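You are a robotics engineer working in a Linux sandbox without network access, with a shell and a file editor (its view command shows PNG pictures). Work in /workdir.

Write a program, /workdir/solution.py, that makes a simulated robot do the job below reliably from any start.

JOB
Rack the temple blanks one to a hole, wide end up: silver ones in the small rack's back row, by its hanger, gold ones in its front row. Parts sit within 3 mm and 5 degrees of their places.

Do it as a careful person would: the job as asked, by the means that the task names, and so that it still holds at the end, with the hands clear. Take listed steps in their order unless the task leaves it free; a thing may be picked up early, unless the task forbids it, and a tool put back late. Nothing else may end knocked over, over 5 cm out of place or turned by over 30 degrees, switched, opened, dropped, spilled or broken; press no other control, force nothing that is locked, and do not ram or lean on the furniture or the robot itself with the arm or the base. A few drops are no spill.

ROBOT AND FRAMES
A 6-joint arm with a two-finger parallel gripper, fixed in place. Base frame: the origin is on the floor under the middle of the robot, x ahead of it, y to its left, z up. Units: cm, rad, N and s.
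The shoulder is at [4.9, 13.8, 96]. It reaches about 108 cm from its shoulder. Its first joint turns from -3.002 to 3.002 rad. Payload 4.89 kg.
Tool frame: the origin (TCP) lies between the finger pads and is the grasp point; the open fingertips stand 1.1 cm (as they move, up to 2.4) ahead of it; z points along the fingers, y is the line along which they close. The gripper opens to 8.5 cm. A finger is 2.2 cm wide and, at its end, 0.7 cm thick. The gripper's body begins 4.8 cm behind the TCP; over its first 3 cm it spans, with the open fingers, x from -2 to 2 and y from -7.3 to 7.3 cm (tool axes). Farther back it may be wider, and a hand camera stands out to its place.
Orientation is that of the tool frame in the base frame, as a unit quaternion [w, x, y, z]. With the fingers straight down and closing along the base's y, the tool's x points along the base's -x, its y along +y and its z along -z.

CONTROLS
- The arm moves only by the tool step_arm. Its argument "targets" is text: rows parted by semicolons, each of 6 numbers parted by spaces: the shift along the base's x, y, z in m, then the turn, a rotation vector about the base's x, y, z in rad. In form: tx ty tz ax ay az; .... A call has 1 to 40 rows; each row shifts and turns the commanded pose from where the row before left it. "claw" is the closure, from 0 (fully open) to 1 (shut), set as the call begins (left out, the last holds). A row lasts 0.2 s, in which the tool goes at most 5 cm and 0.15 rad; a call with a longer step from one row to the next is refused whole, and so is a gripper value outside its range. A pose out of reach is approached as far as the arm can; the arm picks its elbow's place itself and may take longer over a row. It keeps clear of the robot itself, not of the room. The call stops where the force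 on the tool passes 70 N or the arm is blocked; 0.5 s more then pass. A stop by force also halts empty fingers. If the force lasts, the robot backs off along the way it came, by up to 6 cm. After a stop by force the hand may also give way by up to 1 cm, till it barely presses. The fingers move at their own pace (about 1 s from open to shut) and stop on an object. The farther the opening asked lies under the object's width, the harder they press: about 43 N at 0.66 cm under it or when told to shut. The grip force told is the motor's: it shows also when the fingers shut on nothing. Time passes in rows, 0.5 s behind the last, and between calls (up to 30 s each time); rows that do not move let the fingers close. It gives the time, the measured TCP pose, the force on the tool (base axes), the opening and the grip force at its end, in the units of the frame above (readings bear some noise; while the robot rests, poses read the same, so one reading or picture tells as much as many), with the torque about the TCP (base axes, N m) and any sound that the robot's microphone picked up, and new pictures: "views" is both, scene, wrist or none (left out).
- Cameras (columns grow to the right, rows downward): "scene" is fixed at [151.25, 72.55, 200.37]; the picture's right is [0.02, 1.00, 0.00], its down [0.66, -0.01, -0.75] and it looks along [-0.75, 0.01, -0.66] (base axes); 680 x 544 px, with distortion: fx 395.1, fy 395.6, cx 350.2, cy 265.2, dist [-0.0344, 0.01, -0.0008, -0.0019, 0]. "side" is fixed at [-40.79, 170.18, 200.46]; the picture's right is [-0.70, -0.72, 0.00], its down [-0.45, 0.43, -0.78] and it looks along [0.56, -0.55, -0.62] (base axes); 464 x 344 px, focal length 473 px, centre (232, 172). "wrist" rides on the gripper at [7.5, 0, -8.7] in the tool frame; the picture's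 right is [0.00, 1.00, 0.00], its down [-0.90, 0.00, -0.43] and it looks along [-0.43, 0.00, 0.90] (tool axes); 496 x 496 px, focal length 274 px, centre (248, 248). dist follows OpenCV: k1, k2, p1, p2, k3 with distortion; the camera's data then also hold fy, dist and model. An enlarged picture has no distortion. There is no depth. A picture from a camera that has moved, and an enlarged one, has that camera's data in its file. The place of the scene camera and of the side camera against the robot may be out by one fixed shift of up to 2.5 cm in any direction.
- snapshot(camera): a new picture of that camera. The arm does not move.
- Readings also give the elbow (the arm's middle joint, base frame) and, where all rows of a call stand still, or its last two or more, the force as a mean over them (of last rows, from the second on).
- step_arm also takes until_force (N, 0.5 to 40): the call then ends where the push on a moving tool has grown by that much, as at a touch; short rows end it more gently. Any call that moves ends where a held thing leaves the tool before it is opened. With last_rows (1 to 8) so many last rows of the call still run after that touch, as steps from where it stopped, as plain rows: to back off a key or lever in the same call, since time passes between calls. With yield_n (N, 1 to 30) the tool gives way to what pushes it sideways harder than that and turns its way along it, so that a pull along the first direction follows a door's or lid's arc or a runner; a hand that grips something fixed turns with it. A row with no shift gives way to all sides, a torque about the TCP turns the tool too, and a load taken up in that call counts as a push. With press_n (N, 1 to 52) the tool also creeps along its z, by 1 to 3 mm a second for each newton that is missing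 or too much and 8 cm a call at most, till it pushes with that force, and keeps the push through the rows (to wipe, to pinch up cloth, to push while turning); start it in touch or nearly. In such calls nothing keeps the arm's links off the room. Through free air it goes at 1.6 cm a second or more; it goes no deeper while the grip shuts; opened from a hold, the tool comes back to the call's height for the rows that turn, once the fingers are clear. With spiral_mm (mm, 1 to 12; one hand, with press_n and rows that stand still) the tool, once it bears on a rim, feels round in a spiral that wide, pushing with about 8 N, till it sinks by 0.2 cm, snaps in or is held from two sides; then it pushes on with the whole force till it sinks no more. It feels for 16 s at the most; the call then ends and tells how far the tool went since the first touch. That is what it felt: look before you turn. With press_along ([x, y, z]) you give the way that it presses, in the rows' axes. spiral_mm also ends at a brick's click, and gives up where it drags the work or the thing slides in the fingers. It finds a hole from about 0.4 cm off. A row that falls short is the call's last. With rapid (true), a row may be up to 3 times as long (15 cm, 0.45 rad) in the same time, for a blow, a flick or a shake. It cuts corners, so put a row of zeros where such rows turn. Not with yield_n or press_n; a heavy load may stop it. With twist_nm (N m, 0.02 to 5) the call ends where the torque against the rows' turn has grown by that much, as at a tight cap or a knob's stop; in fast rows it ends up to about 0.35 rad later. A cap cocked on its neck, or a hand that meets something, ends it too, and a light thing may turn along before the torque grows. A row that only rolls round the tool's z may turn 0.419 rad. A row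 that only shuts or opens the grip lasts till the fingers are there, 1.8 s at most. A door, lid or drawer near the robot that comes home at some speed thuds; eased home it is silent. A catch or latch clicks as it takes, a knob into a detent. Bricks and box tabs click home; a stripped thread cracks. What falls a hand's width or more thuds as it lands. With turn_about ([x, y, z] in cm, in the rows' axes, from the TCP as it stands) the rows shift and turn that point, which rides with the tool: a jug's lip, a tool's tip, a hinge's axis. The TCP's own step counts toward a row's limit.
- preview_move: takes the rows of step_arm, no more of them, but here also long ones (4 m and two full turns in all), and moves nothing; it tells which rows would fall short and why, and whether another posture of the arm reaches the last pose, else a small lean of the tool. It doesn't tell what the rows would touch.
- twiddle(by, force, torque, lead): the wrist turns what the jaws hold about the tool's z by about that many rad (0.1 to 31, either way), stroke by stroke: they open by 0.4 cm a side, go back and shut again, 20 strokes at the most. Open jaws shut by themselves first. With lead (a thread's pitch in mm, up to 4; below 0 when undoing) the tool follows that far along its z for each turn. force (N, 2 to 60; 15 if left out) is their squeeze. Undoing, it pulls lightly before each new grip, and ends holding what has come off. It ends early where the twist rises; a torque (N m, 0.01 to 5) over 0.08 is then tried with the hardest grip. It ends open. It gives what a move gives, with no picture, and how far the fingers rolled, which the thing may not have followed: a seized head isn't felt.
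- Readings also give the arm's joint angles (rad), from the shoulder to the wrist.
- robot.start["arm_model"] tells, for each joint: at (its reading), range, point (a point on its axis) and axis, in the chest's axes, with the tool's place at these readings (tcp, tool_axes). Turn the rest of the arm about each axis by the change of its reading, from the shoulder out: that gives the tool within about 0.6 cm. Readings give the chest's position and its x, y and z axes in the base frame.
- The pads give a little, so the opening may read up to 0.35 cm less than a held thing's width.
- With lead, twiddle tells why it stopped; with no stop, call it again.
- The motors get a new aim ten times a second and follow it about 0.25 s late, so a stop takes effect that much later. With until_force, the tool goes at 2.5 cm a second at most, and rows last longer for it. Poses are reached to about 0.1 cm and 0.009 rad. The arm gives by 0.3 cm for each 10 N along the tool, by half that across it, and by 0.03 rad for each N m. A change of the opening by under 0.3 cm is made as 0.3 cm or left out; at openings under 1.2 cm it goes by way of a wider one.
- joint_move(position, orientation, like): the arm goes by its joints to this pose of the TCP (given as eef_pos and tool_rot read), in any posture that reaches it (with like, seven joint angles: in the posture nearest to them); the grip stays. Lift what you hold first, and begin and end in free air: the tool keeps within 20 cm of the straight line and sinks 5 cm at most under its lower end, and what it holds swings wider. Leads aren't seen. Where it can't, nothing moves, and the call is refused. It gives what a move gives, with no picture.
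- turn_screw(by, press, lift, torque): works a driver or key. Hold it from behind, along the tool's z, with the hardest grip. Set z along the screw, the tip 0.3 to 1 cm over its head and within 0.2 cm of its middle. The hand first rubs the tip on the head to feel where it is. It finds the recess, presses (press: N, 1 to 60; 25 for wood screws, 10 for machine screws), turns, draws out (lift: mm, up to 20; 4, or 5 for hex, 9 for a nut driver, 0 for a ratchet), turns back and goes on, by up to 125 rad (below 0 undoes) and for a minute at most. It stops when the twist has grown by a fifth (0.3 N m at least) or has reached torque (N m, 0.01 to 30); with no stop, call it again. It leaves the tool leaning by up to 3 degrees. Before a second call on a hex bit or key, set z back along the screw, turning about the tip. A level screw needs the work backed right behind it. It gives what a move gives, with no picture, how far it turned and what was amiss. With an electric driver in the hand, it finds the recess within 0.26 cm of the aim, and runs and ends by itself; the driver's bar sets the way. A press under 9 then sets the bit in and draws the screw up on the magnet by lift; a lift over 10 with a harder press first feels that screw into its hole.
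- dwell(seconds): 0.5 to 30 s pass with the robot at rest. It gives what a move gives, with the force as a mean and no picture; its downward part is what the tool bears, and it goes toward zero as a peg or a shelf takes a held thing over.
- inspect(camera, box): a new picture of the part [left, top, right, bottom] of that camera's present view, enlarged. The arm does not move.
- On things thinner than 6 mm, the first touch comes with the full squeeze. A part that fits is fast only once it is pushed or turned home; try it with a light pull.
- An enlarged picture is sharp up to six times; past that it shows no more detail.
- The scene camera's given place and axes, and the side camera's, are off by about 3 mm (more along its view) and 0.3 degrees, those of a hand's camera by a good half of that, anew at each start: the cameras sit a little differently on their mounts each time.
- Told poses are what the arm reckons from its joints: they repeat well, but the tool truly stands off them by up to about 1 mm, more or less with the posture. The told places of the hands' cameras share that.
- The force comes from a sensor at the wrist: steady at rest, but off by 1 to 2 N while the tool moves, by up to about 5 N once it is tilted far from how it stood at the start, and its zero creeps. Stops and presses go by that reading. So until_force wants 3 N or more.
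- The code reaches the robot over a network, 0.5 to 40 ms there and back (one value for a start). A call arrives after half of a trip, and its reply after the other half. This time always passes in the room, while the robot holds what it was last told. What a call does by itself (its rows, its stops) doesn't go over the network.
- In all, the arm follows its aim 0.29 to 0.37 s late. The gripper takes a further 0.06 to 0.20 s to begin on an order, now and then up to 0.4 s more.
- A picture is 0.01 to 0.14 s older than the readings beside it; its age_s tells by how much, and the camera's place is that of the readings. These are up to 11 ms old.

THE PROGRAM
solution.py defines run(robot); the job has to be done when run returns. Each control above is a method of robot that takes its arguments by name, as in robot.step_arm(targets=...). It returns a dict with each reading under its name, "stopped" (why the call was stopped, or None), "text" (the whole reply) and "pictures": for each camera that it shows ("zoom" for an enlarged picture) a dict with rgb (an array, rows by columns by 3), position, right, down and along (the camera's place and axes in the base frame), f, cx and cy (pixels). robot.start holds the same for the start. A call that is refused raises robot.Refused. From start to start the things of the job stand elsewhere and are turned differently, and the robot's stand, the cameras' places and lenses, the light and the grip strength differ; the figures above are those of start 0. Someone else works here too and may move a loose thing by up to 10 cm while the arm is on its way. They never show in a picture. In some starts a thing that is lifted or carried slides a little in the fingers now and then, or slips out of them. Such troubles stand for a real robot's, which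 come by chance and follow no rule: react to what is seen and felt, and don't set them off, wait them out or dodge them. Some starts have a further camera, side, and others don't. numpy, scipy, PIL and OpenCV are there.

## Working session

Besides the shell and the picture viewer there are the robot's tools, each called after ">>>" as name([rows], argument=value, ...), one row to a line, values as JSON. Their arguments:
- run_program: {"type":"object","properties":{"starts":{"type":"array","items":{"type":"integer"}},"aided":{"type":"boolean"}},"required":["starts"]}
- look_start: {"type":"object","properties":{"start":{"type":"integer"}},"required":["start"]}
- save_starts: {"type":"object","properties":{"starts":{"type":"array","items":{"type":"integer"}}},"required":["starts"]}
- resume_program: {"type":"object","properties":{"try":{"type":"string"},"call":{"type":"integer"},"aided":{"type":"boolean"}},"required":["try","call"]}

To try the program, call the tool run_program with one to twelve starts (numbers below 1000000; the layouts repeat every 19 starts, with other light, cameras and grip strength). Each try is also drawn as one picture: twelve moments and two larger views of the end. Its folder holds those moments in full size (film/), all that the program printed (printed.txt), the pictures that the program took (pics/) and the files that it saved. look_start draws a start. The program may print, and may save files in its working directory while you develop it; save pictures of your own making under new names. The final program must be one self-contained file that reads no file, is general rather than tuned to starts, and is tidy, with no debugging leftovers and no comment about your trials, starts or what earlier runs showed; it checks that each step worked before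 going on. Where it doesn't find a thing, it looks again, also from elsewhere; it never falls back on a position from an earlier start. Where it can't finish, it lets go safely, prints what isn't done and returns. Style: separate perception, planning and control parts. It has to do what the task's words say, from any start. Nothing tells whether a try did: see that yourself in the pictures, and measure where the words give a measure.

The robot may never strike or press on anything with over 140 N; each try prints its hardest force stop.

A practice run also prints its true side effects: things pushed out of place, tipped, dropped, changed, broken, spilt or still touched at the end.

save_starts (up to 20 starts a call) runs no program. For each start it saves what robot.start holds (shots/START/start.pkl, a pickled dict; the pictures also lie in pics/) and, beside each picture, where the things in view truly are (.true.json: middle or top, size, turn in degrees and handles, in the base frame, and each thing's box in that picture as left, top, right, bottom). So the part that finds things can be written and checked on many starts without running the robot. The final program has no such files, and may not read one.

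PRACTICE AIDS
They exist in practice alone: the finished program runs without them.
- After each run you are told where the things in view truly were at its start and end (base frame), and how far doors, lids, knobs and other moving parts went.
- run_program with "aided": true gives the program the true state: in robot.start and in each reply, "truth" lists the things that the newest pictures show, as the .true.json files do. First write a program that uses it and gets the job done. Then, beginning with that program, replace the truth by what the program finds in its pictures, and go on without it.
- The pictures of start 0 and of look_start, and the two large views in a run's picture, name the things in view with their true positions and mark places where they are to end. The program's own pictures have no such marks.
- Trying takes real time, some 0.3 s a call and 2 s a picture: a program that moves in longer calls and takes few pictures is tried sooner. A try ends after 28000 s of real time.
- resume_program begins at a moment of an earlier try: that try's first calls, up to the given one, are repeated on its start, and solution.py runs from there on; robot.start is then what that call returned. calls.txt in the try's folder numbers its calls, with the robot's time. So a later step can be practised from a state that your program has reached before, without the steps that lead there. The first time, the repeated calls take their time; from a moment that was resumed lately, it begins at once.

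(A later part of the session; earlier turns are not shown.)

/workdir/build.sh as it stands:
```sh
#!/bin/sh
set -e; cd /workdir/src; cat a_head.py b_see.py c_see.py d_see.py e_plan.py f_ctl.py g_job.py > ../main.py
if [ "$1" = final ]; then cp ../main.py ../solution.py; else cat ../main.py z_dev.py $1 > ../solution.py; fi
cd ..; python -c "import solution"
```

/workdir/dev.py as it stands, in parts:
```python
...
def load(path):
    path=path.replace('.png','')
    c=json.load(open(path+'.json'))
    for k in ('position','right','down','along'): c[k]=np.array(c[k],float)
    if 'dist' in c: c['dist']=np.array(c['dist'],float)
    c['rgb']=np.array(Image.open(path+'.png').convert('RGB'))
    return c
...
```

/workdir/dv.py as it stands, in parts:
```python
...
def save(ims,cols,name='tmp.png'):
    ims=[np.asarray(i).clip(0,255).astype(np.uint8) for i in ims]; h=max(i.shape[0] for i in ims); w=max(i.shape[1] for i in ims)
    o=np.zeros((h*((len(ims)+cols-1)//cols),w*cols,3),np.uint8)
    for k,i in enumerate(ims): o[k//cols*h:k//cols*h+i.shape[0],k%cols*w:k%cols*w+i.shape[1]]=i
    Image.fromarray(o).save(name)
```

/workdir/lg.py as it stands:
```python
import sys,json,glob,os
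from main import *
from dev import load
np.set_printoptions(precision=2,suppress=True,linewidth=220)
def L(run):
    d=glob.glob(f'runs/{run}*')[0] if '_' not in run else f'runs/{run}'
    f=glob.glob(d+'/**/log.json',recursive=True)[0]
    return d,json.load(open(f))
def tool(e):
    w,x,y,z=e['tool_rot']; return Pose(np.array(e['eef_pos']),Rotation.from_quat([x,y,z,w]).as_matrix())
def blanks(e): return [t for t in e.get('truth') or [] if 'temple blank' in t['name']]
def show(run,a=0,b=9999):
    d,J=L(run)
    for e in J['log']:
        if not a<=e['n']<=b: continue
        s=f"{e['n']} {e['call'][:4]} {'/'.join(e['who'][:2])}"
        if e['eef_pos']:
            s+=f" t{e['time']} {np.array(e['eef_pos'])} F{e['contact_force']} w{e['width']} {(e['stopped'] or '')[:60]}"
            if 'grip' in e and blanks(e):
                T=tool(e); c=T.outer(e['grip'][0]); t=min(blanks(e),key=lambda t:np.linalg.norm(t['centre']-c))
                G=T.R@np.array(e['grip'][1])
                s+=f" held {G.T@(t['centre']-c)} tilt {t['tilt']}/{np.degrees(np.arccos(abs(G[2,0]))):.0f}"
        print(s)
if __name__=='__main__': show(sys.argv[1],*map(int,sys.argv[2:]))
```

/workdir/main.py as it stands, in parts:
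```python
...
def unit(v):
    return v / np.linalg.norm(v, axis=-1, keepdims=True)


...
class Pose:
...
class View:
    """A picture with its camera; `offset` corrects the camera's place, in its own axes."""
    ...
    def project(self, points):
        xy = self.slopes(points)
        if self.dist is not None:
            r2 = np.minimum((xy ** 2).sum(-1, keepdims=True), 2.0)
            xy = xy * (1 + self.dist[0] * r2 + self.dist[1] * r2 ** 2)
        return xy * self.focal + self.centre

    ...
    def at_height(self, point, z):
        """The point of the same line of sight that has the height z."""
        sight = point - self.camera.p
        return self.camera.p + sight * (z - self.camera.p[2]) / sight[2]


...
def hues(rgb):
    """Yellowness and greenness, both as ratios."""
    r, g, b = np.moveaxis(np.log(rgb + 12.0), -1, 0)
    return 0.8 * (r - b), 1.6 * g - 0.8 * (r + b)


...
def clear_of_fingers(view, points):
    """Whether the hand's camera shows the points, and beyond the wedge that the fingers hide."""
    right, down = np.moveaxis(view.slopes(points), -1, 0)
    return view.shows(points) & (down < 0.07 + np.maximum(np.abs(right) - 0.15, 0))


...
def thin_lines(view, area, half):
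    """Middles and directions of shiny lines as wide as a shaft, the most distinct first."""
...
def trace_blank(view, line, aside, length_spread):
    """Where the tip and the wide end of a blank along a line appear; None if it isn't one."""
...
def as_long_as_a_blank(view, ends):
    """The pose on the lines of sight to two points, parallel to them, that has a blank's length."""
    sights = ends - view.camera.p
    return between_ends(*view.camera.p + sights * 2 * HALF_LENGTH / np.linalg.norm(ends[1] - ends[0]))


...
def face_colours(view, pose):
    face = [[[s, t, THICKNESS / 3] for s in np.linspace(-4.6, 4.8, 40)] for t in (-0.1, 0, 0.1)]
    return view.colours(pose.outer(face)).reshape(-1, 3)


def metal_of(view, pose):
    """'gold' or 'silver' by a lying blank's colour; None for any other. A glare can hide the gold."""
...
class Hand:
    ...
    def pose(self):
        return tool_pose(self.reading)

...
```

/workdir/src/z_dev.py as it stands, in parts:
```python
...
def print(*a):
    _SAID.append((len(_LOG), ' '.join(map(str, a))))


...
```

```bash
cd /workdir; cat src/f_ctl.py; sed -n 1,260p src/g_job.py
```

```text
# ======================================================================================
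# Control
# ======================================================================================

def tool_pose(reading):
    w, x, y, z = reading["tool_rot"]
    return Pose(np.array(reading["eef_pos"]), Rotation.from_quat([x, y, z, w]).as_matrix())


class Hand:
    """The robot's controls, in terms of poses."""

    def __init__(self, robot):
        self.robot, self.reading = robot, robot.start
        self.offset = np.zeros(3)               # of the hand's camera from its told place
        self.opening = robot.start["width"]     # as last ordered

    @property
    def pose(self):
        return tool_pose(self.reading)

    @property
    def joints(self):
        return np.array(self.reading["joint angles"])[JOINTS]

    @property
    def width(self):
        return self.reading["width"]

    def holds(self):
        return self.opening == 0 and self.width > 0.1

    def run_rows(self, rows, **options):
        text = ";".join(" ".join(f"{value:.6f}" for value in row) for row in rows)
        self.reading = self.robot.step_arm(targets=text, **options)
        return not self.reading["stopped"]

    def follow(self, legs, step=4.5, **options):
        """Go through the poses of each leg, pausing at its end. False if the arm was stopped."""
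        course = []
        for leg in legs:
            corners = [course[-1] if course else self.pose] + leg
            spans = [(b.p - a.p, turn_between(a.R, b.R)) for a, b in zip(corners, corners[1:])]
            ends = np.cumsum([0] + [max(np.linalg.norm(d) / step, np.linalg.norm(r) / 0.135, 1e-6) for d, r in spans])
            for at in np.linspace(0, ends[-1], int(ends[-1]) + 2)[1:]:
                k = min(np.searchsorted(ends, at), len(spans)) - 1
                t = (at - ends[k]) / (ends[k + 1] - ends[k])
                course.append(Pose(corners[k].p + t * spans[k][0], turn(t * spans[k][1]) @ corners[k].R))
            course.append(course[-1])
        for first in range(0, len(course), 39):
            poses = [self.pose] + course[first:first + 39]
            rows = [[*(b.p - a.p) / 100, *turn_between(a.R, b.R)] for a, b in zip(poses, poses[1:])]
            if not self.run_rows(rows, **options):
                return False
        return True

    def line(self, goal, step=2.0, **options):
        return self.follow([[goal]], step, **options)

    def lower(self, goal, beyond=0.0, short=0.2):
        """Go down to a pose, or `beyond` it until a touch. False if held up more than `short` over it."""
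        for _ in range(4):
            height, held = self.pose.p[2], self.holds()
            self.line(goal.moved(-UP * beyond), 0.4, until_force=3.5)
            if self.pose.p[2] < goal.p[2] + short:
                return True
            if height - self.pose.p[2] < 0.25 or held != self.holds():
                break
        return False

    def rise(self, height):
        return self.line(self.pose.moved(UP * height))

    def settle(self, goal, points, tolerance):
        """Correct the pose until the tool's `points` are level-wise within the tolerance."""
        for _ in range(6):
            if np.linalg.norm((self.pose.outer(points) - goal.outer(points))[:, :2], axis=1).max() <= tolerance:
                return
            self.line(goal)

    def open_to(self, opening):
        self.opening = opening
        self.run_rows([np.zeros(6)], claw=1 - opening / FULL_OPENING)

    def look(self):
        return View(self.robot.snapshot(camera="wrist")["pictures"]["wrist"], self.offset)

    def zoom(self, points):
        """An enlarged picture of the part of the hand camera's view that holds the points."""
        start = self.robot.start
        view = View(start["pictures"]["wrist"], self.offset)
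        uv = np.clip(view.project(tool_pose(start).outer(self.pose.inner(points))), 0, view.size)
        side = int(np.clip(np.ptp(uv, axis=0).max(), view.size.min() / 6, view.size.min()))
        left, top = np.clip((uv.min(0) + uv.max(0) - side) / 2, 0, view.size - side).astype(int).tolist()
        reply = self.robot.inspect(camera="wrist", box=[left, top, left + side, top + side])
        return View(reply["pictures"]["zoom"], self.offset)


# ======================================================================================
# The job
# ======================================================================================

MOST_STEPS, MOST_SETBACKS, MOST_TRIES = 500, 60, 4
MOST_SHOVES, MOST_UNRACKINGS = 15, 25
SCAN_HALF = 14.0                # of the square that one look at the bench takes in
MOST_SLIP = 0.45                # of a held blank's tip, for it still to find its hole
LIKELY_TOP, SURE_TOP = 0.8, 0.9     # of top_scores
MIDDLE_SLOT, USUAL_SWING = (2, 3), 0.9


class Setback(Exception):
    """A step didn't work; the job goes on after a new look."""


class Job:
    def __init__(self, robot):
        self.robot, self.hand, self.cell = robot, Hand(robot), Cell()
        self.planner = Planner(Arm(robot.start), self.cell)
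        self.held = self.grip = None            # the blank in the hand, as it was taken, and its pose there
        self.rack_known = self.rack_checked = False
        self.leans = {}                         # of the racked blanks' tops, as last seen
        self.unseen = set()                     # slots from beside which the rack didn't show
        self.doubts = []                        # spots to be looked at before going on
        self.looked = []                        # spots that have been looked at
        self.search = None                      # spots left to be searched for a missing blank
        self.tries = Counter()                  # of getting each slot filled
        self.shoves = self.unrackings = 0

    def travel(self, goal):
        hand = self.hand
        way = self.planner.route(hand.joints, goal, hand.width, self.grip)
        arrived = way and hand.follow(way) and np.linalg.norm(hand.pose.p - goal.p) < 1.0
        self.check_hold()
        if not arrived:
            self.planner.failed.append(goal)
            self.rack_known &= not way
            raise Setback("the arm was stopped on its way" if way else "there is no clear way for the arm")

    def check_hold(self):
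        if self.held and not self.hand.holds():
            self.doubts.append((self.hand.pose @ self.grip).p)
            self.held = self.grip = self.search = None
            self.rack_checked = False
            self.hand.open_to(NARROW)
            raise Setback("a blank slipped out of the fingers")

    # ---- looking ----

    def rack_targets(self):
        """Where to look for the rack: where it stood, by the boards in the fixed cameras, all over."""
        seen = [spot_boards(View(picture), self.cell.bench)
                for name, picture in self.robot.start["pictures"].items() if name != "wrist"]
        last = [self.cell.rack.p - UP * PLATE_HEIGHT] if self.cell.rack else []
        pairs = [np.mean(spots, 0) for spots in seen if len(spots) == 2 and np.linalg.norm(spots[0] - spots[1]) < 65]
        sweep = [75 * heading(angle) + UP * self.cell.bench for angle in np.radians((0, 40, -40, 80, -80))]
        return last + pairs + [spot for spots in seen for spot in spots] + sweep

    def locate_rack(self):
        hand, cell = self.hand, self.cell
        for target in self.rack_targets():
            pose = self.planner.viewpoint(target, level(target), hand.width, (44, 48))
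            if pose is None:
                continue
            self.travel(pose)
            view = hand.look()
            rack = find_rack(view, target, cell.bench, 30)
            offset = rack and (hand.offset if cell.rack else camera_offset(view, hand.pose, hand.width))
            if offset is None:
                continue
            hand.offset = offset
            rack = find_rack(hand.zoom(corners(rack, 10, 10)), rack.p, cell.bench, 3)
            if rack:
                if cell.rack is None:
                    cell.bench = rack.p[2] - PLATE_HEIGHT
                    self.doubts += spot_boards(view, cell.bench)
                    hand.open_to(NARROW)
                cell.rack, self.rack_known, self.rack_checked = rack, True, False
                return
        raise Setback("the rack was not found")

    def update_rack(self, view, tolerance):
        """Renew the rack's pose if a view shows it off by more than the tolerance. False if it doesn't show."""
        rack = refind_rack(view, self.cell.rack)
        if rack:
            shift = np.linalg.norm((rack.outer(HOLES) - self.cell.rack.outer(HOLES))[..., :2], axis=-1).max()
            if shift > 1.0:
                self.rack_known = False
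                raise Setback("the rack is not where it was")
            if shift > tolerance:
                self.cell.rack = rack
        return bool(rack)

    def look_from(self, spot, angle, heights, slants=SLANTS):
        """Go to where a spot shows from a side, at `angle` from the rack's front. False if out of reach."""
        forward = turn(UP * angle) @ self.cell.rack.R[:, 1]
        pose = self.planner.viewpoint(spot, forward, self.hand.width, heights, slants)
        if pose:
            self.travel(pose)
        return bool(pose)

    def note_boards(self, view, spot, blanks):
        cell = self.cell
        for board in find_boards(view, spot, cell.bench):
            earlier = [old for old in cell.boards if np.linalg.norm(old.p - board.p) < 15]
            hints = [old.R[:, 1] for old in earlier] or [
                blank.pose.R[:, 0] for blank in blanks if within(blank.pose.p, board, *BOARD_HALF)]
            if hints:
                flip = np.pi * (np.sum(hints, 0) @ board.R[:, 1] < 0)
                cell.boards = [old for old in cell.boards if old not in earlier] + [board @ flat_pose([0, 0, 0], flip)]
            moved = not any(np.linalg.norm(old.p - board.p) < 1.0 for old in earlier)
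            if moved and all(np.linalg.norm((board.p - other)[:2]) > 5 for other in [spot] + self.doubts):
                self.doubts.append(board.p)

    def place_on_ribs(self, view, blank):
        """The true pose of a blank that looks as if it lay squarely on the ribs; or None."""
        pose = Pose(view.at_height(blank.pose.p, self.cell.bench + ON_RIBS), blank.pose.R)
        if abs(pose.p[2] - blank.pose.p[2]) < 0.8 and self.cell.on_ribs(pose):
            return refind_blank([view], pose, 0.15, 0.05)
        return None

    def place_stray(self, first, blank):
        """The true pose of a blank that may lie anyhow, by a second look from elsewhere; or None."""
        pose = blank.pose
        across, sight = self.cell.rack.R.T @ pose.R[:, 1], first.camera.p - pose.p
        heights = self.cell.bench + np.arange(0, PLATE_HEIGHT + 2.5, 0.15)
        for angle in (0, 0.5, -0.5, 1, -1, 1.5, -1.5, 2, -2):
            parallax = np.multiply(SLANTS, heading(angle + np.pi / 2) @ across) + sight @ pose.R[:, 1] / sight[2]
            if self.look_from(pose.p, angle, (22, 28, 34), np.compress(np.abs(parallax[:4]) > 0.35, SLANTS[:4])):
                second = self.hand.zoom(corners(pose, 8, 4))
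                pose = fit_in_depth(first, second, pose, heights)
                return self.grounded(first, pose) if pose and metal_of(second, pose) else None
        return None

    def grounded(self, view, pose):
        """A blank's pose with its ends on the surface, where they seem near it; None if it is racked."""
        cell = self.cell
        if within(pose.p, cell.rack, *PLATE_HALF) and abs(pose.R[2, 0]) > 0.8:
            return None
        return between_ends(*(view.at_height(end, cell.floor(end) + THICKNESS / 2) if end[2] < cell.floor(end) + 0.35
                              else end for end in along(pose, [-HALF_LENGTH, HALF_LENGTH])))

    def scan(self, spot):
        """Renew what is known of the boards and the lying blanks round a spot."""
        hand, cell = self.hand, self.cell
        area = Pose(np.array([*spot[:2], cell.bench + ON_RIBS]), cell.rack.R)
        repeats = sum(np.linalg.norm(area.p - earlier) < 6 for earlier in self.looked)
        self.looked.append(area.p)
        if not any(self.look_from(area.p, angle, (28, 34, 42)) for angle in np.roll((0, 0.6, -0.6), -repeats)):
            return
        whole, close = hand.look(), hand.zoom(corners(area, SCAN_HALF, SCAN_HALF))
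        seen = find_blanks(close, area, SCAN_HALF)
        self.note_boards(whole, area.p, seen)
        if within(cell.rack.p, area, SCAN_HALF, SCAN_HALF):
            seen += [blank for blank in find_blanks(close, cell.rack.moved(UP * THICKNESS / 2), 10)
                     if not seen_along(close, seen, blank.pose)]
        found = []
        for blank in seen:
            pose = not crossed(blank, seen) and self.place_on_ribs(close, blank) or self.place_stray(close, blank)
            if pose and not any(on_axis(other.pose, pose) for other in found):
                found.append(Blank(pose, blank.colour))
        cell.lying = found + [old for old in cell.lying
                              if not any(on_axis(old.pose, new.pose) for new in found)
                              and not (within(old.pose.p, area, 9, 9) and clear_of_fingers(close, axis_points(old.pose)).all())]

    def look_at_tops(self, slot, swing, slants):
        """A close view of the rack and the tops of its blanks, from in front of their flats; or None."""
        rack = self.cell.rack
        if not self.look_from(self.cell.hole(slot) + UP * 2.0, -swing, (15, 18), slants):
            return None
        view = self.hand.zoom(np.vstack([corners(rack, 6, 3.5), corners(rack.moved(UP * 6), 6, 3.5)]))
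        return view if self.update_rack(view, 0.0) else None

    def lean_of(self, view, slot):
        """How far a racked blank's top stands off its hole's axis, edgewise and flatwise; or None."""
        upright = self.planner.upright(slot, self.cell.filled[slot])
        middle = along(upright, HALF_LENGTH)
        tops = self.planner.unclaimed(plane_grid(flat_pose(middle, 0), 1.4, 1.4, 25).reshape(-1, 3), slot)
        tops = tops[np.linalg.norm(tops - middle, axis=1) < 1.4]
        leans = upright.inner(tops)[:, 1:]
        scores = top_scores(view, upright.R, tops) + 0.04 * stands_well(leans)
        return leans[scores.argmax()] if scores.max() > LIKELY_TOP else None

    def check_rack(self):
        """See how the racked blanks stand. All but the last can be hidden, so for them two views must agree."""
        filled = self.cell.filled
        unsure, suspects = list(filled)[::-1], {}
        last = unsure[:1]
        for slants in ((1.1, 0.9, 1.4), (0.8, 0.65, 1.6), (1.3, 0.95)):
            aim = unsure[0] if unsure else MIDDLE_SLOT
            view = self.look_at_tops(aim, filled.get(aim, USUAL_SWING), slants)
            for slot in unsure[:] if view else []:
                lean = self.lean_of(view, slot)
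                if lean is None:
                    if slot not in last and slot not in suspects:
                        unsure.remove(slot)
                elif stands_well(lean) or slot in last or np.linalg.norm(lean - suspects.get(slot, np.inf)) < 0.3:
                    self.leans[slot] = lean
                    unsure.remove(slot)
                else:
                    suspects[slot] = lean
            if view and not unsure:
                break
        self.rack_checked = True

    def search_rack(self):
        """Look for a blank that has fallen into a hole, and draw it out."""
        cell, planner = self.cell, self.planner
        for swing in (USUAL_SWING, 0.0, -USUAL_SWING):
            view = self.look_at_tops(MIDDLE_SLOT, swing, (1.1, 0.9, 1.4))
            if view:
                tops = planner.unclaimed(plane_grid(cell.rack.moved(UP * STANDING), 6.5, 4.0, 16).reshape(-1, 3), None)
                scores = top_scores(view, planner.upright(MIDDLE_SLOT, swing).R, tops)
                top = tops[scores.argmax()]
                slot = min((slot for slot in np.ndindex(HOLES.shape[:2]) if slot not in cell.filled),
                           key=lambda slot: np.linalg.norm(cell.hole(slot) - top))
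                upright = planner.upright(slot, swing)
                if scores.max() > SURE_TOP and self.extract(upright, upright.inner(top)[1:], "silver"):
                    return

    def search_on(self):
        """Look at the next spot at which a missing blank may be. False if there is none left."""
        cell = self.cell
        if self.search is None:
            last = self.looked[-1] if self.looked else cell.rack.p
            grid = [cell.rack.outer([x, y, 0]) for y in (-12, 2, -26, 18) for x in (0, -18, 18, -36, 36)]
            grid.sort(key=lambda spot: np.linalg.norm(spot - last))
            again = [last] + [board.p for board in cell.boards]
            in_rack = [None] if within(last, cell.rack, *PLATE_HALF) else []
            self.search = in_rack + again + grid[:4] + [None] + again + grid[4:]
        if not self.search:
            return False
        spot = self.search.pop(0)
        if spot is None:
            self.search_rack()
        else:
            self.scan(spot)
        return True

    # ---- handling ----

    def confirm(self, blank):
        """Look at a blank from just above it, and renew its record."""
        view = self.hand.look()
        self.cell.lying.remove(blank)
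        pose = refind_blank([view], blank.pose, 0.5, 0.04)
        colour = pose and metal_of(view, pose)
        if colour is None:
            self.doubts.append(blank.pose.p)
            self.search = None
            raise Setback("a blank is not where it was")
        self.cell.lying.append(Blank(pose, "gold" if colour == "gold" else blank.colour))
        return self.cell.lying[-1]

    def pick(self, planned, take):
        hand, cell, planner = self.hand, self.cell, self.planner
        above = lifted(take.tool(planned.pose), ABOVE)
        self.travel(above)
        planner.failed.append(above)
```

```bash
cd /workdir; sed -n 261,540p src/g_job.py; cat src/z_dev.py
```

```text
        blank = self.confirm(planned)
        goal = take.tool(blank.pose)
        if blank.colour != planned.colour or not np.allclose(goal.R, hand.pose.R, atol=0.2):
            raise Setback("a blank is not as it seemed")
        if np.linalg.norm(blank.pose.p - planned.pose.p) > 0.4:
            if not planner.fits(goal, blank):
                raise Setback("a blank is not where it was")
            hand.line(lifted(goal, 2.5))
        if hand.lower(goal, beyond=0.3 * take.shallow, short=0.35 if take.shallow else 0.25):
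            if not take.shallow:
                hand.settle(goal, [[0, 0, TIPS_SHUT]], 0.2)
            hand.open_to(0)
        on_edge = hand.holds() and hand.width < THICKNESS + 0.02
        if not on_edge and not (hand.holds() and -0.13 < hand.width - take.width < 0.05):
            paired = hand.holds() and hand.width > take.width
            hand.open_to(NARROW)
            hand.line(lifted(hand.pose, ABOVE))
            self.doubts.append(blank.pose.p)
            if paired:
                self.shove([blank], to_take=False)
            raise Setback("a blank could not be gripped")
        planner.failed.remove(above)
        if len(planner.crowd([blank])) > 1:
            self.doubts.append(blank.pose.p)
        cell.lying.remove(blank)
        self.held, self.grip = blank, centred(hand.pose.inverse() @ rolled(blank.pose, take.roll))
        hand.rise(ABOVE)
        self.check_hold()
        if on_edge:
            self.tip_over()
            raise Setback("a blank lay on its edge")

    def shove(self, blanks, to_take):
        """Shift one of the blanks aside with the fingertips. False if that isn't possible."""
        hand, way = self.hand, self.shoves < MOST_SHOVES and self.planner.shove(blanks, to_take)
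        if way:
            self.shoves += 1
            tool, behind, shift = way
            self.travel(tool.moved(UP * ABOVE))
            self.planner.failed.append(tool.moved(UP * ABOVE))
            self.doubts.append(tool.p + shift)
            hand.open_to(0)
            if hand.lower(tool, beyond=0.4, short=0.5):
                hand.line(hand.pose.moved(shift + 0.5 * behind * unit(shift)), 0.4, until_force=12)
            hand.rise(ABOVE)
            hand.open_to(NARROW)
        return bool(way)

    def lay(self, place, grip):
        """Lay the held blank down as if it were held by `grip`; an end that hangs lower gives way."""
        hand = self.hand
        goal = place @ grip.inverse()
        self.travel(lifted(goal, ABOVE + place.p[2] - axis_points(goal @ self.grip)[:, 2].min()))
        arrived = hand.lower(goal, beyond=0.05, short=0.3)
        self.check_hold()
        pose = hand.pose @ grip
        hand.open_to(NARROW)
        if arrived and grip is self.grip and self.cell.on_ribs(place):
            self.cell.lying.append(Blank(flat_pose([*pose.p[:2], place.p[2]], azimuth(pose.R[:, 0])), self.held.colour))
        else:
            self.doubts.append(place.p)
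        self.held = self.grip = None
        hand.line(lifted(hand.pose, ABOVE))

    def tip_over(self):
        """Lay a blank that is held by its flats so aslant that it falls onto one of them."""
        places = [rolled(lane, roll).moved(UP * 0.35) for lane in self.planner.lanes(self.held) for roll in (0.75, -0.75)]
        place = self.planner.place_for(self.grip, places, None)
        if place:
            self.lay(place, self.grip)

    def put_down(self):
        """Lay the blank in the hand on a board, if possible where it can be racked from."""
        planner, slot = self.planner, self.next_slot(self.held.colour)
        for grip, rackings in itertools.product((self.grip, HEAD_GRIPS[0]), (slot and planner.rackings(slot), None)):
            place = planner.place_for(grip, planner.places(rackings, self.held), None)
            if place:
                return self.lay(place, grip)
        raise Setback("there is no place to lay a blank")

    def check_grip(self, racking):
        """Look at the held blank by the rack, and once more from higher up if it seems to have slipped."""
        hand, sags = self.hand, {}
        for again in (False, True):
            if again:
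                hand.rise(2.5)
                self.check_hold()
            grip = fit_held(hand.zoom(corners(hand.pose @ self.grip, 7, 1)), hand.pose, self.grip)
            sags[grip] = -along(self.grip.inverse() @ grip, -HALF_LENGTH)[2]
            if sags[grip] < MOST_SLIP * (1 if self.tries[racking.slot] < MOST_TRIES else 3):
                return
        self.grip = min(sags, key=sags.get)
        raise Setback("a blank has turned in the fingers")

    def set_down(self, seat):
        """Lower the held blank onto the floor of its hole, again if it doesn't lean as it should."""
        hand = self.hand
        goal = seat @ self.grip.inverse()
        for attempt in range(4):
            if attempt:
                hand.rise(0.6)
            if not hand.lower(goal, beyond=0.6):
                self.check_hold()
                hand.line(goal.moved(UP * (HOLE_DEPTH + HOVER)))
                raise Setback("a blank did not go into its hole")
            tip, top = seat.inner(along(hand.pose @ self.grip, [-HALF_LENGTH, HALF_LENGTH]))
            if abs(tip[1]) < 0.09 and abs(top[1]) < 0.15 and abs(tip[2]) < 0.12 and abs(top[2] - tip[2]) < 0.15:
                return

    def insert(self, racking):
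        hand, planner = self.hand, self.planner
        self.travel(planner.hover(racking))
        view = hand.look()
        if not self.update_rack(view, 0.2) and racking.slot not in self.unseen:
            self.unseen.add(racking.slot)
            self.rack_known = False
            raise Setback("the rack does not show")
        self.tries[racking.slot] += 1
        self.check_grip(racking)
        colour = held_metal(view, hand.pose @ self.grip)
        if colour != self.held.colour:
            self.held = Blank(self.held.pose, colour)
            raise Setback("a blank is not as it seemed")
        seat = planner.seat(racking.slot, racking.swing)
        over = seat.moved(UP * (HOLE_DEPTH + 0.7)) @ self.grip.inverse()
        self.rack_checked = False
        hand.line(over)
        hand.settle(over, along(self.grip, [-HALF_LENGTH, HALF_LENGTH]), 0.1)
        self.check_hold()
        self.set_down(seat)
        self.check_hold()
        hand.open_to(RELEASE)
        self.held = self.grip = None
        self.cell.filled[racking.slot] = racking.swing
        hand.line(hand.pose.moved(seat.R[:, 2] * 4 + UP), step=1.0)

    def extract(self, upright, lean, colour):
        """Draw a standing blank out of its hole. False if it can't be got at."""
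        hand, pose = self.hand, resting(upright, lean)
        grip = self.planner.extraction(pose)
        if grip is None:
            return False
        goal = pose @ grip.inverse()
        before = goal.moved(pose.R[:, 2] * 3 + UP)
        self.travel(before)
        self.rack_checked = False
        hand.open_to(NARROW)
        if hand.line(goal, 0.4, until_force=3.5):
            hand.open_to(0)
        if not hand.holds():
            hand.open_to(NARROW)
            hand.line(before, 1.0)
            return False
        self.held, self.grip = Blank(pose, colour), centred(hand.pose.inverse() @ pose)
        hand.follow([[upright.moved(UP * height) @ self.grip.inverse()] for height in (0.5, HOLE_DEPTH + HOVER)], 0.6)
        return True

    def unrack(self, colour):
        """Draw out the last blank of a row. False if there is none, or it can't be got at."""
        filled = self.cell.filled
        slot = min((slot for slot in filled if slot[0] == ROW_OF[colour]), default=None)
        if slot and self.unrackings < MOST_UNRACKINGS:
            self.unrackings += 1
            swing = filled.pop(slot)
            try:
                if self.extract(self.planner.upright(slot, swing), self.leans.get(slot, np.array([LEAN[1], 0])), colour):
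                    self.leans.pop(slot, None)
            finally:
                if not self.held:
                    filled[slot] = swing
        return bool(self.held)

    # ---- the order of work ----

    def next_slot(self, colour):
        slots = [(ROW_OF[colour], place) for place in reversed(range(HOLES.shape[1]))]
        return next((slot for slot in slots if slot not in self.cell.filled), None)

    def rack_one(self, blanks, rackings):
        """Rack the first of the blanks that lies ready for it. False if none does."""
        for blank in blanks:
            racking = self.cell.on_ribs(blank.pose) and self.planner.direct(blank.pose, rackings, blank)
            if racking:
                self.pick(blank, Take(racking.grip, HEAD_WIDTH))
                self.insert(racking)
                self.planner.failed.clear()
                return True
        return False

    def move_one(self, blanks, rackings):
        """Move the first of the blanks that can be taken to a free lane. False if none can."""
        for blank in blanks:
            places = self.planner.places(rackings, blank)
            staging = places and self.planner.staging(blank, places)
            if staging:
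                take, place = staging
                self.pick(blank, take)
                self.lay(place, self.grip)
                return True
        return False

    def work_on(self, colour, slot):
        """Rack a blank, or bring one nearer to that. False if nothing can be done for the colour."""
        cell, planner = self.cell, self.planner
        blanks = sorted((b for b in cell.lying if b.colour == colour), key=lambda b: np.linalg.norm(b.pose.p))
        if not blanks:
            return False
        rackings, strays = planner.rackings(slot), [blank for blank in blanks if not cell.on_ribs(blank.pose)]
        if not rackings and len(strays) < len(blanks):
            return colour == "silver" and self.unrack("gold")
        free, crowd = [blank for blank in blanks if not cell.covered(blank)], planner.crowd(blanks)
        in_the_way = [blank for blank in crowd if blank not in blanks and not cell.covered(blank)]
        return (self.rack_one(free, rackings) or self.move_one(free, rackings) or self.move_one(in_the_way, None)
                or self.move_one(strays, None) or self.shove(crowd, to_take=True) or self.shove(blanks, to_take=False))

    def askew(self):
        return [slot for slot, lean in self.leans.items() if not stands_well(lean)]

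    def work_towards(self, slot):
        """Take out an askew blank, or one of those that stand in the way of that."""
        print("A blank stands askew in its hole.")
        if not any(self.unrack(colour) for colour, row in ROW_OF.items() if row <= slot[0]):
            self.tries[slot] += 2

    def step(self):
        """Do the next thing. False if there is nothing left that can be done."""
        cell = self.cell
        askew = [slot for slot in self.askew() if self.tries[slot] < 2 * MOST_TRIES]
        if self.held:
            self.put_down()
        elif not self.rack_known:
            self.locate_rack()
        elif not self.rack_checked:
            self.check_rack()
        elif self.doubts:
            self.scan(self.doubts.pop(0))
        elif askew:
            self.work_towards(askew[0])
        elif cell.missing() <= 0 or not self.search_on():
            slots = {colour: self.next_slot(colour) for colour in ROW_OF}
            if not slots["silver"]:
                cell.lying = [Blank(blank.pose, "gold") for blank in cell.lying]
            return any(self.work_on(colour, slot) or self.search_on() for colour, slot in slots.items() if slot)
        return True

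    def let_go(self):
        """Put what is still held on whatever is under it, and draw the hand clear."""
        hand = self.hand
        if hand.holds():
            hand.lower(hand.pose.moved(UP * (self.cell.bench - hand.pose.p[2])))
            hand.open_to(NARROW)
            hand.rise(ABOVE)
        self.held = self.grip = None

    def report(self):
        for colour, row in ROW_OF.items():
            empty = sum((row, place) not in self.cell.filled for place in range(HOLES.shape[1]))
            print(f"Not done: {empty} holes of the {colour} row are empty." if empty else f"The {colour} row is full.")
        if self.askew():
            print(f"Not done: {len(self.askew())} racked blanks stand askew.")

    def do(self):
        setbacks = 0
        for _ in range(MOST_STEPS):
            try:
                if setbacks >= MOST_SETBACKS or not self.step():
                    break
            except (Setback, self.robot.Refused) as setback:
                setbacks += 1
                print(f"Setback: {setback}.")
        self.let_go()
        self.report()


def run(robot):
    Job(robot).do()


# ---- development hooks ----
import json as _json, time as _time, traceback as _tb, sys as _sys
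np.set_printoptions(precision=2, suppress=True, linewidth=220)
_LOG, _SAID = [], []


class _Spy:
    def __init__(self, robot):
        self._r, self.start, self.Refused, self.n = robot, robot.start, robot.Refused, 0
        self.last = None

    def __getattr__(self, name):
        fn = getattr(self._r, name)

        def call(**kw):
            r = fn(**kw)
            self.n += 1
            f, who = _sys._getframe(1), []
            while f and len(who) < 8:
                who.append(f.f_code.co_name); f = f.f_back
            who = [w for w in who if w not in ('run_rows', 'follow', 'line', 'do', 'run', '_run', '<genexpr>')][:3]
            job = _JOB[0] if _JOB else None
            e = dict(n=self.n, call=name, who=who, kw={k: v for k, v in kw.items() if k != 'targets'},
                     **{k: r.get(k) for k in ('time', 'eef_pos', 'tool_rot', 'contact_force', 'width', 'gripper_force', 'joint angles', 'stopped', 'truth')})
            if name == 'step_arm': e['text'] = r['text'][:600]
            if job:
                e['offset'] = job.hand.offset.tolist()
                if job.grip is not None: e['grip'] = [job.grip.p.tolist(), job.grip.R.tolist()]
                if job.cell.rack is not None: e['rack'] = [job.cell.rack.p.tolist(), job.cell.rack.R.tolist()]
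                e['filled'] = [[*k, v] for k, v in job.cell.filled.items()]
                if name != 'step_arm': e['lying'] = [[b.colour, b.pose.p.tolist(), b.pose.R[:, 0].tolist()] for b in job.cell.lying]; e['boards'] = [[b.p.tolist(), b.R.tolist()] for b in job.cell.boards]
            _LOG.append(e)
            return r
        return call


_JOB = []
_init = Job.__init__


def _spy_init(self, robot):
    _init(self, robot); _JOB.append(self)


Job.__init__ = _spy_init
_run = run
_print = print


def print(*a):
    _SAID.append((len(_LOG), ' '.join(map(str, a))))


def run(robot):
    t0 = _time.time()
    spy = _Spy(robot)
    try:
        _run(spy)
    except Exception:
        _print(_tb.format_exc()[-700:])
    finally:
        _json.dump(dict(start={k: robot.start.get(k) for k in ('truth', 'arm_model', 'chest position', 'chest axes')}, log=_LOG, said=_SAID), open('log.json', 'w'))
        groups = {}
        for n, text in _SAID:
            if 'is full' not in text: groups.setdefault(text.replace('Setback: ', '').replace('a blank ', ''), []).append(n)
        _print('; '.join(f'{k} x{len(v)} {v[:3]}' for k, v in groups.items()), 'real', round(_time.time() - t0))
```

```bash
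cd /workdir; ./build.sh; cat t_d2.py; echo ------; cat t_d3.py; echo -----; cat sh.py; echo ----; cat dv.py | head -60
```

```text
"dataset of scans with strays"
from dv import *
import pickle
from multiprocessing import Pool
def odd(t): c=t['centre']; return not (abs(c[2]-78.1)<0.15 and abs(t['tilt']-90)<2) and not (abs(c[2]-83.2)<0.15 and t['tilt']<12)
def job(run):
    P,log=pics(run); out=[]; count=Counter()
    for i,e in enumerate(log):
        if e['who'][:2]!=['zoom','scan']: continue
        T=[t for t in blanks(log[i-1])]; S=[t for t in T if odd(t)]
        v=view(P,log,e['n']); rack=Pose(*map(np.array,e['rack']))
        c=v.at_height(v.camera.p+v.camera.R[:,2],78.1)
        S=[t for t in S if np.linalg.norm((t['centre']-c)[:2])<12]
        keys=[tuple(np.round(np.array(t['centre'])/1.5)) for t in S]
        if not S or min(count[k] for k in keys)>=3: continue
        count.update(keys)
        sec=[]
        for x in log[i+1:]:
            if x['who'][:2]==['zoom','place_stray']: sec.append(x['n'])
            elif x['call']!='step_arm': break
        out.append(dict(run=run,n=e['n'],file=P[e['n']],off=log[-1]['offset'],rack=e['rack'],boards=e['boards'],c=c,T=T,S=S,sec=[(n,P[n]) for n in sec]))
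    return out
if __name__=='__main__':
    runs=[os.path.basename(p) for p in glob.glob('runs/017*')+glob.glob('runs/012*')]
    D=sum(Pool(2).map(job,runs),[]); pickle.dump(D,open('d2.pkl','wb')); print(len(D),sum(len(d['S']) for d in D))
------
"detection of strays in the dataset"
from dv import *
import pickle
from multiprocessing import Pool
def job(d):
    v=View(load(d['file']),np.array(d['off'])); rack=Pose(*map(np.array,d['rack'])); area=Pose(d['c'],rack.R)
    seen=find_blanks(v,area,14)
    if within(rack.p,area,14,14): seen+=[b for b in find_blanks(v,rack.moved(UP*0.15),10) if not seen_along(v,seen,b.pose)]
    return seen
if __name__=='__main__':
    D=pickle.load(open('d2.pkl','rb')); R=Pool(2).map(job,D); pickle.dump(R,open('d3.pkl','wb')); tally=Counter(); miss=[]; ph=[]
    for d,seen in zip(D,R):
        v=View(load(d['file']),np.array(d['off'])); rack=Pose(*map(np.array,d['rack']))
        for t in d['S']:
            c=np.array(t['centre']); ok=any(np.linalg.norm(v.at_height(b.pose.p,c[2])-c)<1.0 for b in seen)
            vis=clear_of_fingers(v,c[None])[0]
            tally[t['name'][0],bool(ok),bool(vis)]+=1
            if not ok and vis: miss.append(f"{d['run'][1:3]}.{d['run'][9:]}:{d['n']}{t['name'][0]}{(rack.inner(c)+[0,0,7]).round(1).tolist()}t{t['tilt']}".replace(' ',''))
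    print(tally); print(*miss)
-----
from dv import *
run=sys.argv[1]; P,log=pics(run); ims=[]
for n in map(int,sys.argv[2:]):
    im=np.ascontiguousarray(view(P,log,n).rgb.astype(np.uint8)); im=cv2.resize(im,(496,496),interpolation=cv2.INTER_AREA)
    cv2.putText(im,str(n),(5,18),0,0.6,(255,0,0),2); ims.append(im)
save(ims,min(len(ims),3))
----
from lg import *
from PIL import Image
def pics(run):
    "call number -> View of the program's pictures"
    d,J=L(run); log=J['log']
    files=sorted(f for f in glob.glob(d+'/pics/*.json') if '/000_' not in f and 'true' not in f)
    calls=[e for e in log if e['call'] in ('snapshot','inspect')]
    return {e['n']:f[:-5] for e,f in zip(calls,files)},log
def view(P,log,n): return View(load(P[n]),np.array(log[-1]['offset']))
def last_pose(log,n):
    return next(tool(e) for e in log[n-1::-1] if e['eef_pos'])
def save(ims,cols,name='tmp.png'):
    ims=[np.asarray(i).clip(0,255).astype(np.uint8) for i in ims]; h=max(i.shape[0] for i in ims); w=max(i.shape[1] for i in ims)
    o=np.zeros((h*((len(ims)+cols-1)//cols),w*cols,3),np.uint8)
    for k,i in enumerate(ims): o[k//cols*h:k//cols*h+i.shape[0],k%cols*w:k%cols*w+i.shape[1]]=i
    Image.fromarray(o).save(name)
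```

```bash
cd /workdir; cat > t_d4.py <<'EOF'
"why strays are missed"
from dv import *
import pickle
D=pickle.load(open('d2.pkl','rb')); R=pickle.load(open('d3.pkl','rb'))
ims=[]; lines=[]
for d,seen in zip(D,R):
    v=View(load(d['file']),np.array(d['off'])); rack=Pose(*map(np.array,d['rack'])); area=Pose(d['c'],rack.R)
    for t in d['S']:
        c=np.array(t['centre']); ok=any(np.linalg.norm(v.at_height(b.pose.p,c[2])-c)<1.0 for b in seen)
        if ok or not clear_of_fingers(v,c[None])[0]: continue
        uv=v.project(c); s=np.linalg.norm(v.project(c+v.camera.R[:,0]*7.5)-uv)
        im=cv2.getRectSubPix(v.rgb.astype(np.uint8),(int(2*s),int(2*s)),tuple(map(float,uv))); im=cv2.resize(im,(200,200),interpolation=cv2.INTER_CUBIC)
        tag=f"{len(ims)} {d['run'][1:3]}.{d['run'][9:]}:{d['n']}{t['name'][0]}"
        cv2.putText(im,tag,(2,12),0,0.45,(255,0,0),1); ims.append(im)
print(D[0]['S'][0], D[0]['T'][0])
save(ims,8)
EOF
python t_d4.py
```

```text
{'name': 'silver temple blank', 'centre': [73.7, 44.5, 79.9], 'size': [0.8, 0.3, 10.4], 'yaw': -179.0, 'tilt': 43, 'foot_top_z': [75.9, 83.8]} {'name': 'silver temple blank', 'centre': [55.6, 71.5, 78.1], 'size': [0.8, 0.3, 10.4], 'yaw': -74.0, 'tilt': 90, 'foot_top_z': [77.9, 78.2]}
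```

View /workdir/tmp.png

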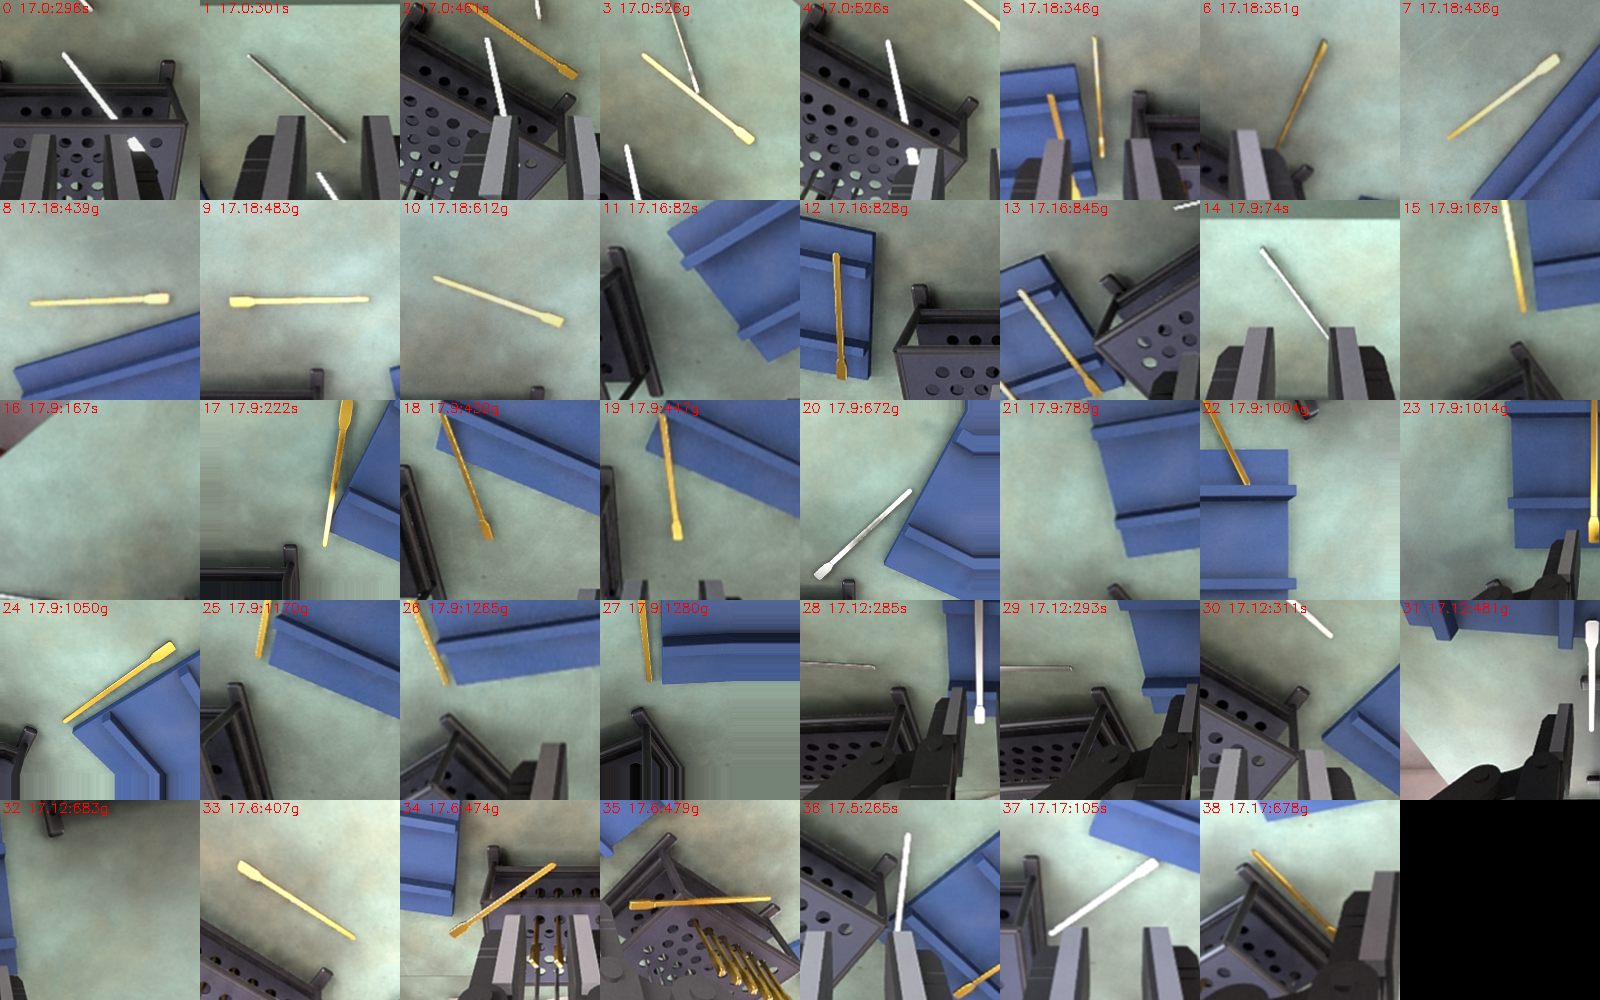

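```bash
cd /workdir; cat > t_d5.py <<'EOF'
"stage at which strays are missed"
from dv import *
import pickle
D=pickle.load(open('d2.pkl','rb')); R=pickle.load(open('d3.pkl','rb'))
k=-1; want=set(map(int,sys.argv[1:]))
for d,seen in zip(D,R):
    v=View(load(d['file']),np.array(d['off'])); rack=Pose(*map(np.array,d['rack'])); area=Pose(d['c'],rack.R)
    for t in d['S']:
        c=np.array(t['centre']); ok=any(np.linalg.norm(v.at_height(b.pose.p,c[2])-c)<1.0 for b in seen)
        if ok or not clear_of_fingers(v,c[None])[0]: continue
        k+=1
        if k not in want: continue
        L_=thin_lines(v,area,14); near=[(i,l) for i,l in enumerate(L_) if np.linalg.norm(v.at_height(l.p,c[2])-c)<3]
        print(k,t['name'][0],'lines',len(L_),'near',[i for i,_ in near][:6], 'seen',[(b.colour[0],round(np.linalg.norm(v.at_height(b.pose.p,c[2])-c),1)) for b in seen][:6])
        for i,l in near[:2]:
            ends=trace_blank(v,l,0.2,3.5)
            if ends is None: print('   ',i,'no trace'); continue
            pose=as_long_as_a_blank(v,ends); rgb=face_colours(v,pose); y,g=hues(rgb); top=y>=np.percentile(y,70)
            print('   ',i,'len',np.linalg.norm(ends[0]-ends[1]).round(1),'clear',clear_of_fingers(v,ends+0.3*unit(ends-ends[::-1])).all(),metal_of(v,pose),'rgb',np.median(rgb,0).round(),'y70',np.percentile(y,70).round(2),'g/y',np.median(g[top]/y[top]).round(2),'greener',np.median(g-np.maximum(y,0)/2).round(2))
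EOF
python t_d5.py 3 5 7 8 9 10 12 20 24 31 33 34 35 37 1 14 6
```

```text
1 s lines 16 near [13, 14, 15] seen []
    13 len 9.8 clear False silver rgb [168. 171. 155.] y70 0.07 g/y 0.56 greener 0.04
    14 len 9.8 clear False silver rgb [168. 170. 154.] y70 0.07 g/y 0.57 greener 0.04
3 g lines 28 near [2, 5, 17] seen [('s', np.float64(5.2)), ('s', np.float64(27.0))]
    2 len 9.6 clear True None rgb [255. 255. 211.] y70 0.17 g/y 1.0 greener 0.07
    5 len 9.6 clear True None rgb [255. 255. 214.] y70 0.16 g/y 1.0 greener 0.07
5 g lines 28 near [1, 2, 3] seen [('g', np.float64(13.1))]
    1 len 10.1 clear False gold rgb [196. 179. 119.] y70 0.45 g/y 0.45 greener -0.0
    2 len 10.2 clear False gold rgb [195. 178. 122.] y70 0.45 g/y 0.43 greener -0.0
6 g lines 9 near [5, 6] seen [('g', np.float64(17.7)), ('g', np.float64(13.2))]
    5 len 9.4 clear False gold rgb [148. 120.  73.] y70 0.54 g/y 0.45 greener -0.04
    6 len 9.4 clear False gold rgb [147. 120.  73.] y70 0.54 g/y 0.46 greener -0.04
7 g lines 5 near [0, 1] seen []
    0 len 9.5 clear True None rgb [227. 224. 187.] y70 0.24 g/y 0.82 greener 0.08
    1 len 9.6 clear True None rgb [226. 226. 189.] y70 0.24 g/y 0.8 greener 0.08
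8 g lines 2 near [0] seen []
    0 len 9.6 clear True None rgb [248. 249. 181.] y70 0.25 g/y 0.95 greener 0.11
9 g lines 12 near [0] seen [('g', np.float64(19.4)), ('g', np.float64(20.8)), ('g', np.float64(22.6)), ('g', np.float64(16.7))]
    0 len 9.6 clear True None rgb [255. 255. 196.] y70 0.23 g/y 1.0 greener 0.1
10 g lines 2 near [0] seen []
    0 len 9.6 clear True None rgb [236. 237. 186.] y70 0.19 g/y 1.01 greener 0.08
12 g lines 20 near [] seen [('s', np.float64(14.1)), ('g', np.float64(4.8))]
14 s lines 12 near [1] seen []
    1 len 8.5 clear False silver rgb [249. 250. 249.] y70 0.0 g/y nan greener 0.01
20 g lines 26 near [] seen [('s', np.float64(3.8))]
24 g lines 2 near [0, 1] seen [('g', np.float64(1.5))]
    0 len 9.2 clear True gold rgb [254. 209.  83.] y70 0.87 g/y 0.61 greener 0.12
    1 len 10.2 clear True None rgb [130. 149. 140.] y70 -0.04 g/y -5.85 greener 0.16
31 g lines 30 near [] seen [('s', np.float64(37.2))]
33 g lines 38 near [0, 1, 2] seen [('g', np.float64(13.6)), ('g', np.float64(12.2)), ('g', np.float64(12.2)), ('s', np.float64(18.4)), ('s', np.float64(18.4))]
    0 len 9.6 clear True None rgb [255. 255. 180.] y70 0.3 g/y 0.98 greener 0.13
    1 len 9.6 clear True None rgb [255. 255. 180.] y70 0.3 g/y 0.99 greener 0.13
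34 g lines 16 near [0, 1, 2, 3, 8] seen [('g', np.float64(1.5))]
    0 no trace
    1 no trace
35 g lines 79 near [31, 35, 37, 77, 78] seen []
    31 no trace
    35 no trace
37 s lines 24 near [1, 2, 3, 4, 5] seen [('g', np.float64(12.6)), ('g', np.float64(16.8)), ('s', np.float64(5.1)), ('s', np.float64(24.9))]
    1 len 9.6 clear False silver rgb [255. 255. 255.] y70 0.0 g/y nan greener 0.0
    2 len 9.6 clear False silver rgb [255. 255. 255.] y70 0.0 g/y nan greener 0.0/workdir/t_d5.py:19: RuntimeWarning: invalid value encountered in divide
  print('   ',i,'len',np.linalg.norm(ends[0]-ends[1]).round(1),'clear',clear_of_fingers(v,ends+0.3*unit(ends-ends[::-1])).all(),metal_of(v,pose),'rgb',np.median(rgb,0).round(),'y70',np.percentile(y,70).round(2),'g/y',np.median(g[top]/y[top]).round(2),'greener',np.median(g-np.maximum(y,0)/2).round(2))
/workdir/t_d5.py:19: RuntimeWarning: divide by zero encountered in divide
  print('   ',i,'len',np.linalg.norm(ends[0]-ends[1]).round(1),'clear',clear_of_fingers(v,ends+0.3*unit(ends-ends[::-1])).all(),metal_of(v,pose),'rgb',np.median(rgb,0).round(),'y70',np.percentile(y,70).round(2),'g/y',np.median(g[top]/y[top]).round(2),'greener',np.median(g-np.maximum(y,0)/2).round(2))
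```

```bash
cd /workdir; cat t_col.py; cat lg.py; ls runs | sed 's/_start.*//' | uniq -c; du -sh runs
```

```text
from dv import *
import pickle
D=[]
for p in sorted(glob.glob('runs/00[78]*')):
    run=os.path.basename(p); P,log=pics(run)
    for n in P:
        e=log[n-1]
        if not (('pick' in e['who'][1] and n%2) or e['who'][:2]==['zoom','scan_board']): continue
        v=view(P,log,n)
        for t in blanks(e):
            if t['tilt']<85: continue
            for sg in (0,):
                pose=flat_pose(t['centre'],np.radians(t['yaw']+90))
                if not clear_of_fingers(v,pose.outer([[-5,0,0],[5,0,0]])).all(): continue
                pose=fit_blank([v],match_blank(v,pose),0.15)
                if pose is None: continue
                pts=np.array([[[s,y,0.15] for s in np.linspace(-4.6,4.8,40)] for y in (-0.1,0,0.1)])
                D.append((run,n,t['name'][0],v.colours(pose.outer(pts)).reshape(-1,3)))
pickle.dump(D,open('col.pkl','wb')); print(len(D))
import sys,json,glob,os
from main import *
from dev import load
np.set_printoptions(precision=2,suppress=True,linewidth=220)
def L(run):
    d=glob.glob(f'runs/{run}*')[0] if '_' not in run else f'runs/{run}'
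    f=glob.glob(d+'/**/log.json',recursive=True)[0]
    return d,json.load(open(f))
def tool(e):
    w,x,y,z=e['tool_rot']; return Pose(np.array(e['eef_pos']),Rotation.from_quat([x,y,z,w]).as_matrix())
def blanks(e): return [t for t in e.get('truth') or [] if 'temple blank' in t['name']]
def show(run,a=0,b=9999):
    d,J=L(run)
    for e in J['log']:
        if not a<=e['n']<=b: continue
        s=f"{e['n']} {e['call'][:4]} {'/'.join(e['who'][:2])}"
        if e['eef_pos']:
            s+=f" t{e['time']} {np.array(e['eef_pos'])} F{e['contact_force']} w{e['width']} {(e['stopped'] or '')[:60]}"
            if 'grip' in e and blanks(e):
                T=tool(e); c=T.outer(e['grip'][0]); t=min(blanks(e),key=lambda t:np.linalg.norm(t['centre']-c))
                G=T.R@np.array(e['grip'][1])
                s+=f" held {G.T@(t['centre']-c)} tilt {t['tilt']}/{np.degrees(np.arccos(abs(G[2,0]))):.0f}"
        print(s)
if __name__=='__main__': show(sys.argv[1],*map(int,sys.argv[2:]))
      1 002
      1 003
      1 004
      1 005
      6 006
      2 007
     12 008
      3 009
      2 010
     12 011
     12 012
      1 013
      1 014
      1 015
      1 016
     12 017
3.1G	runs
```

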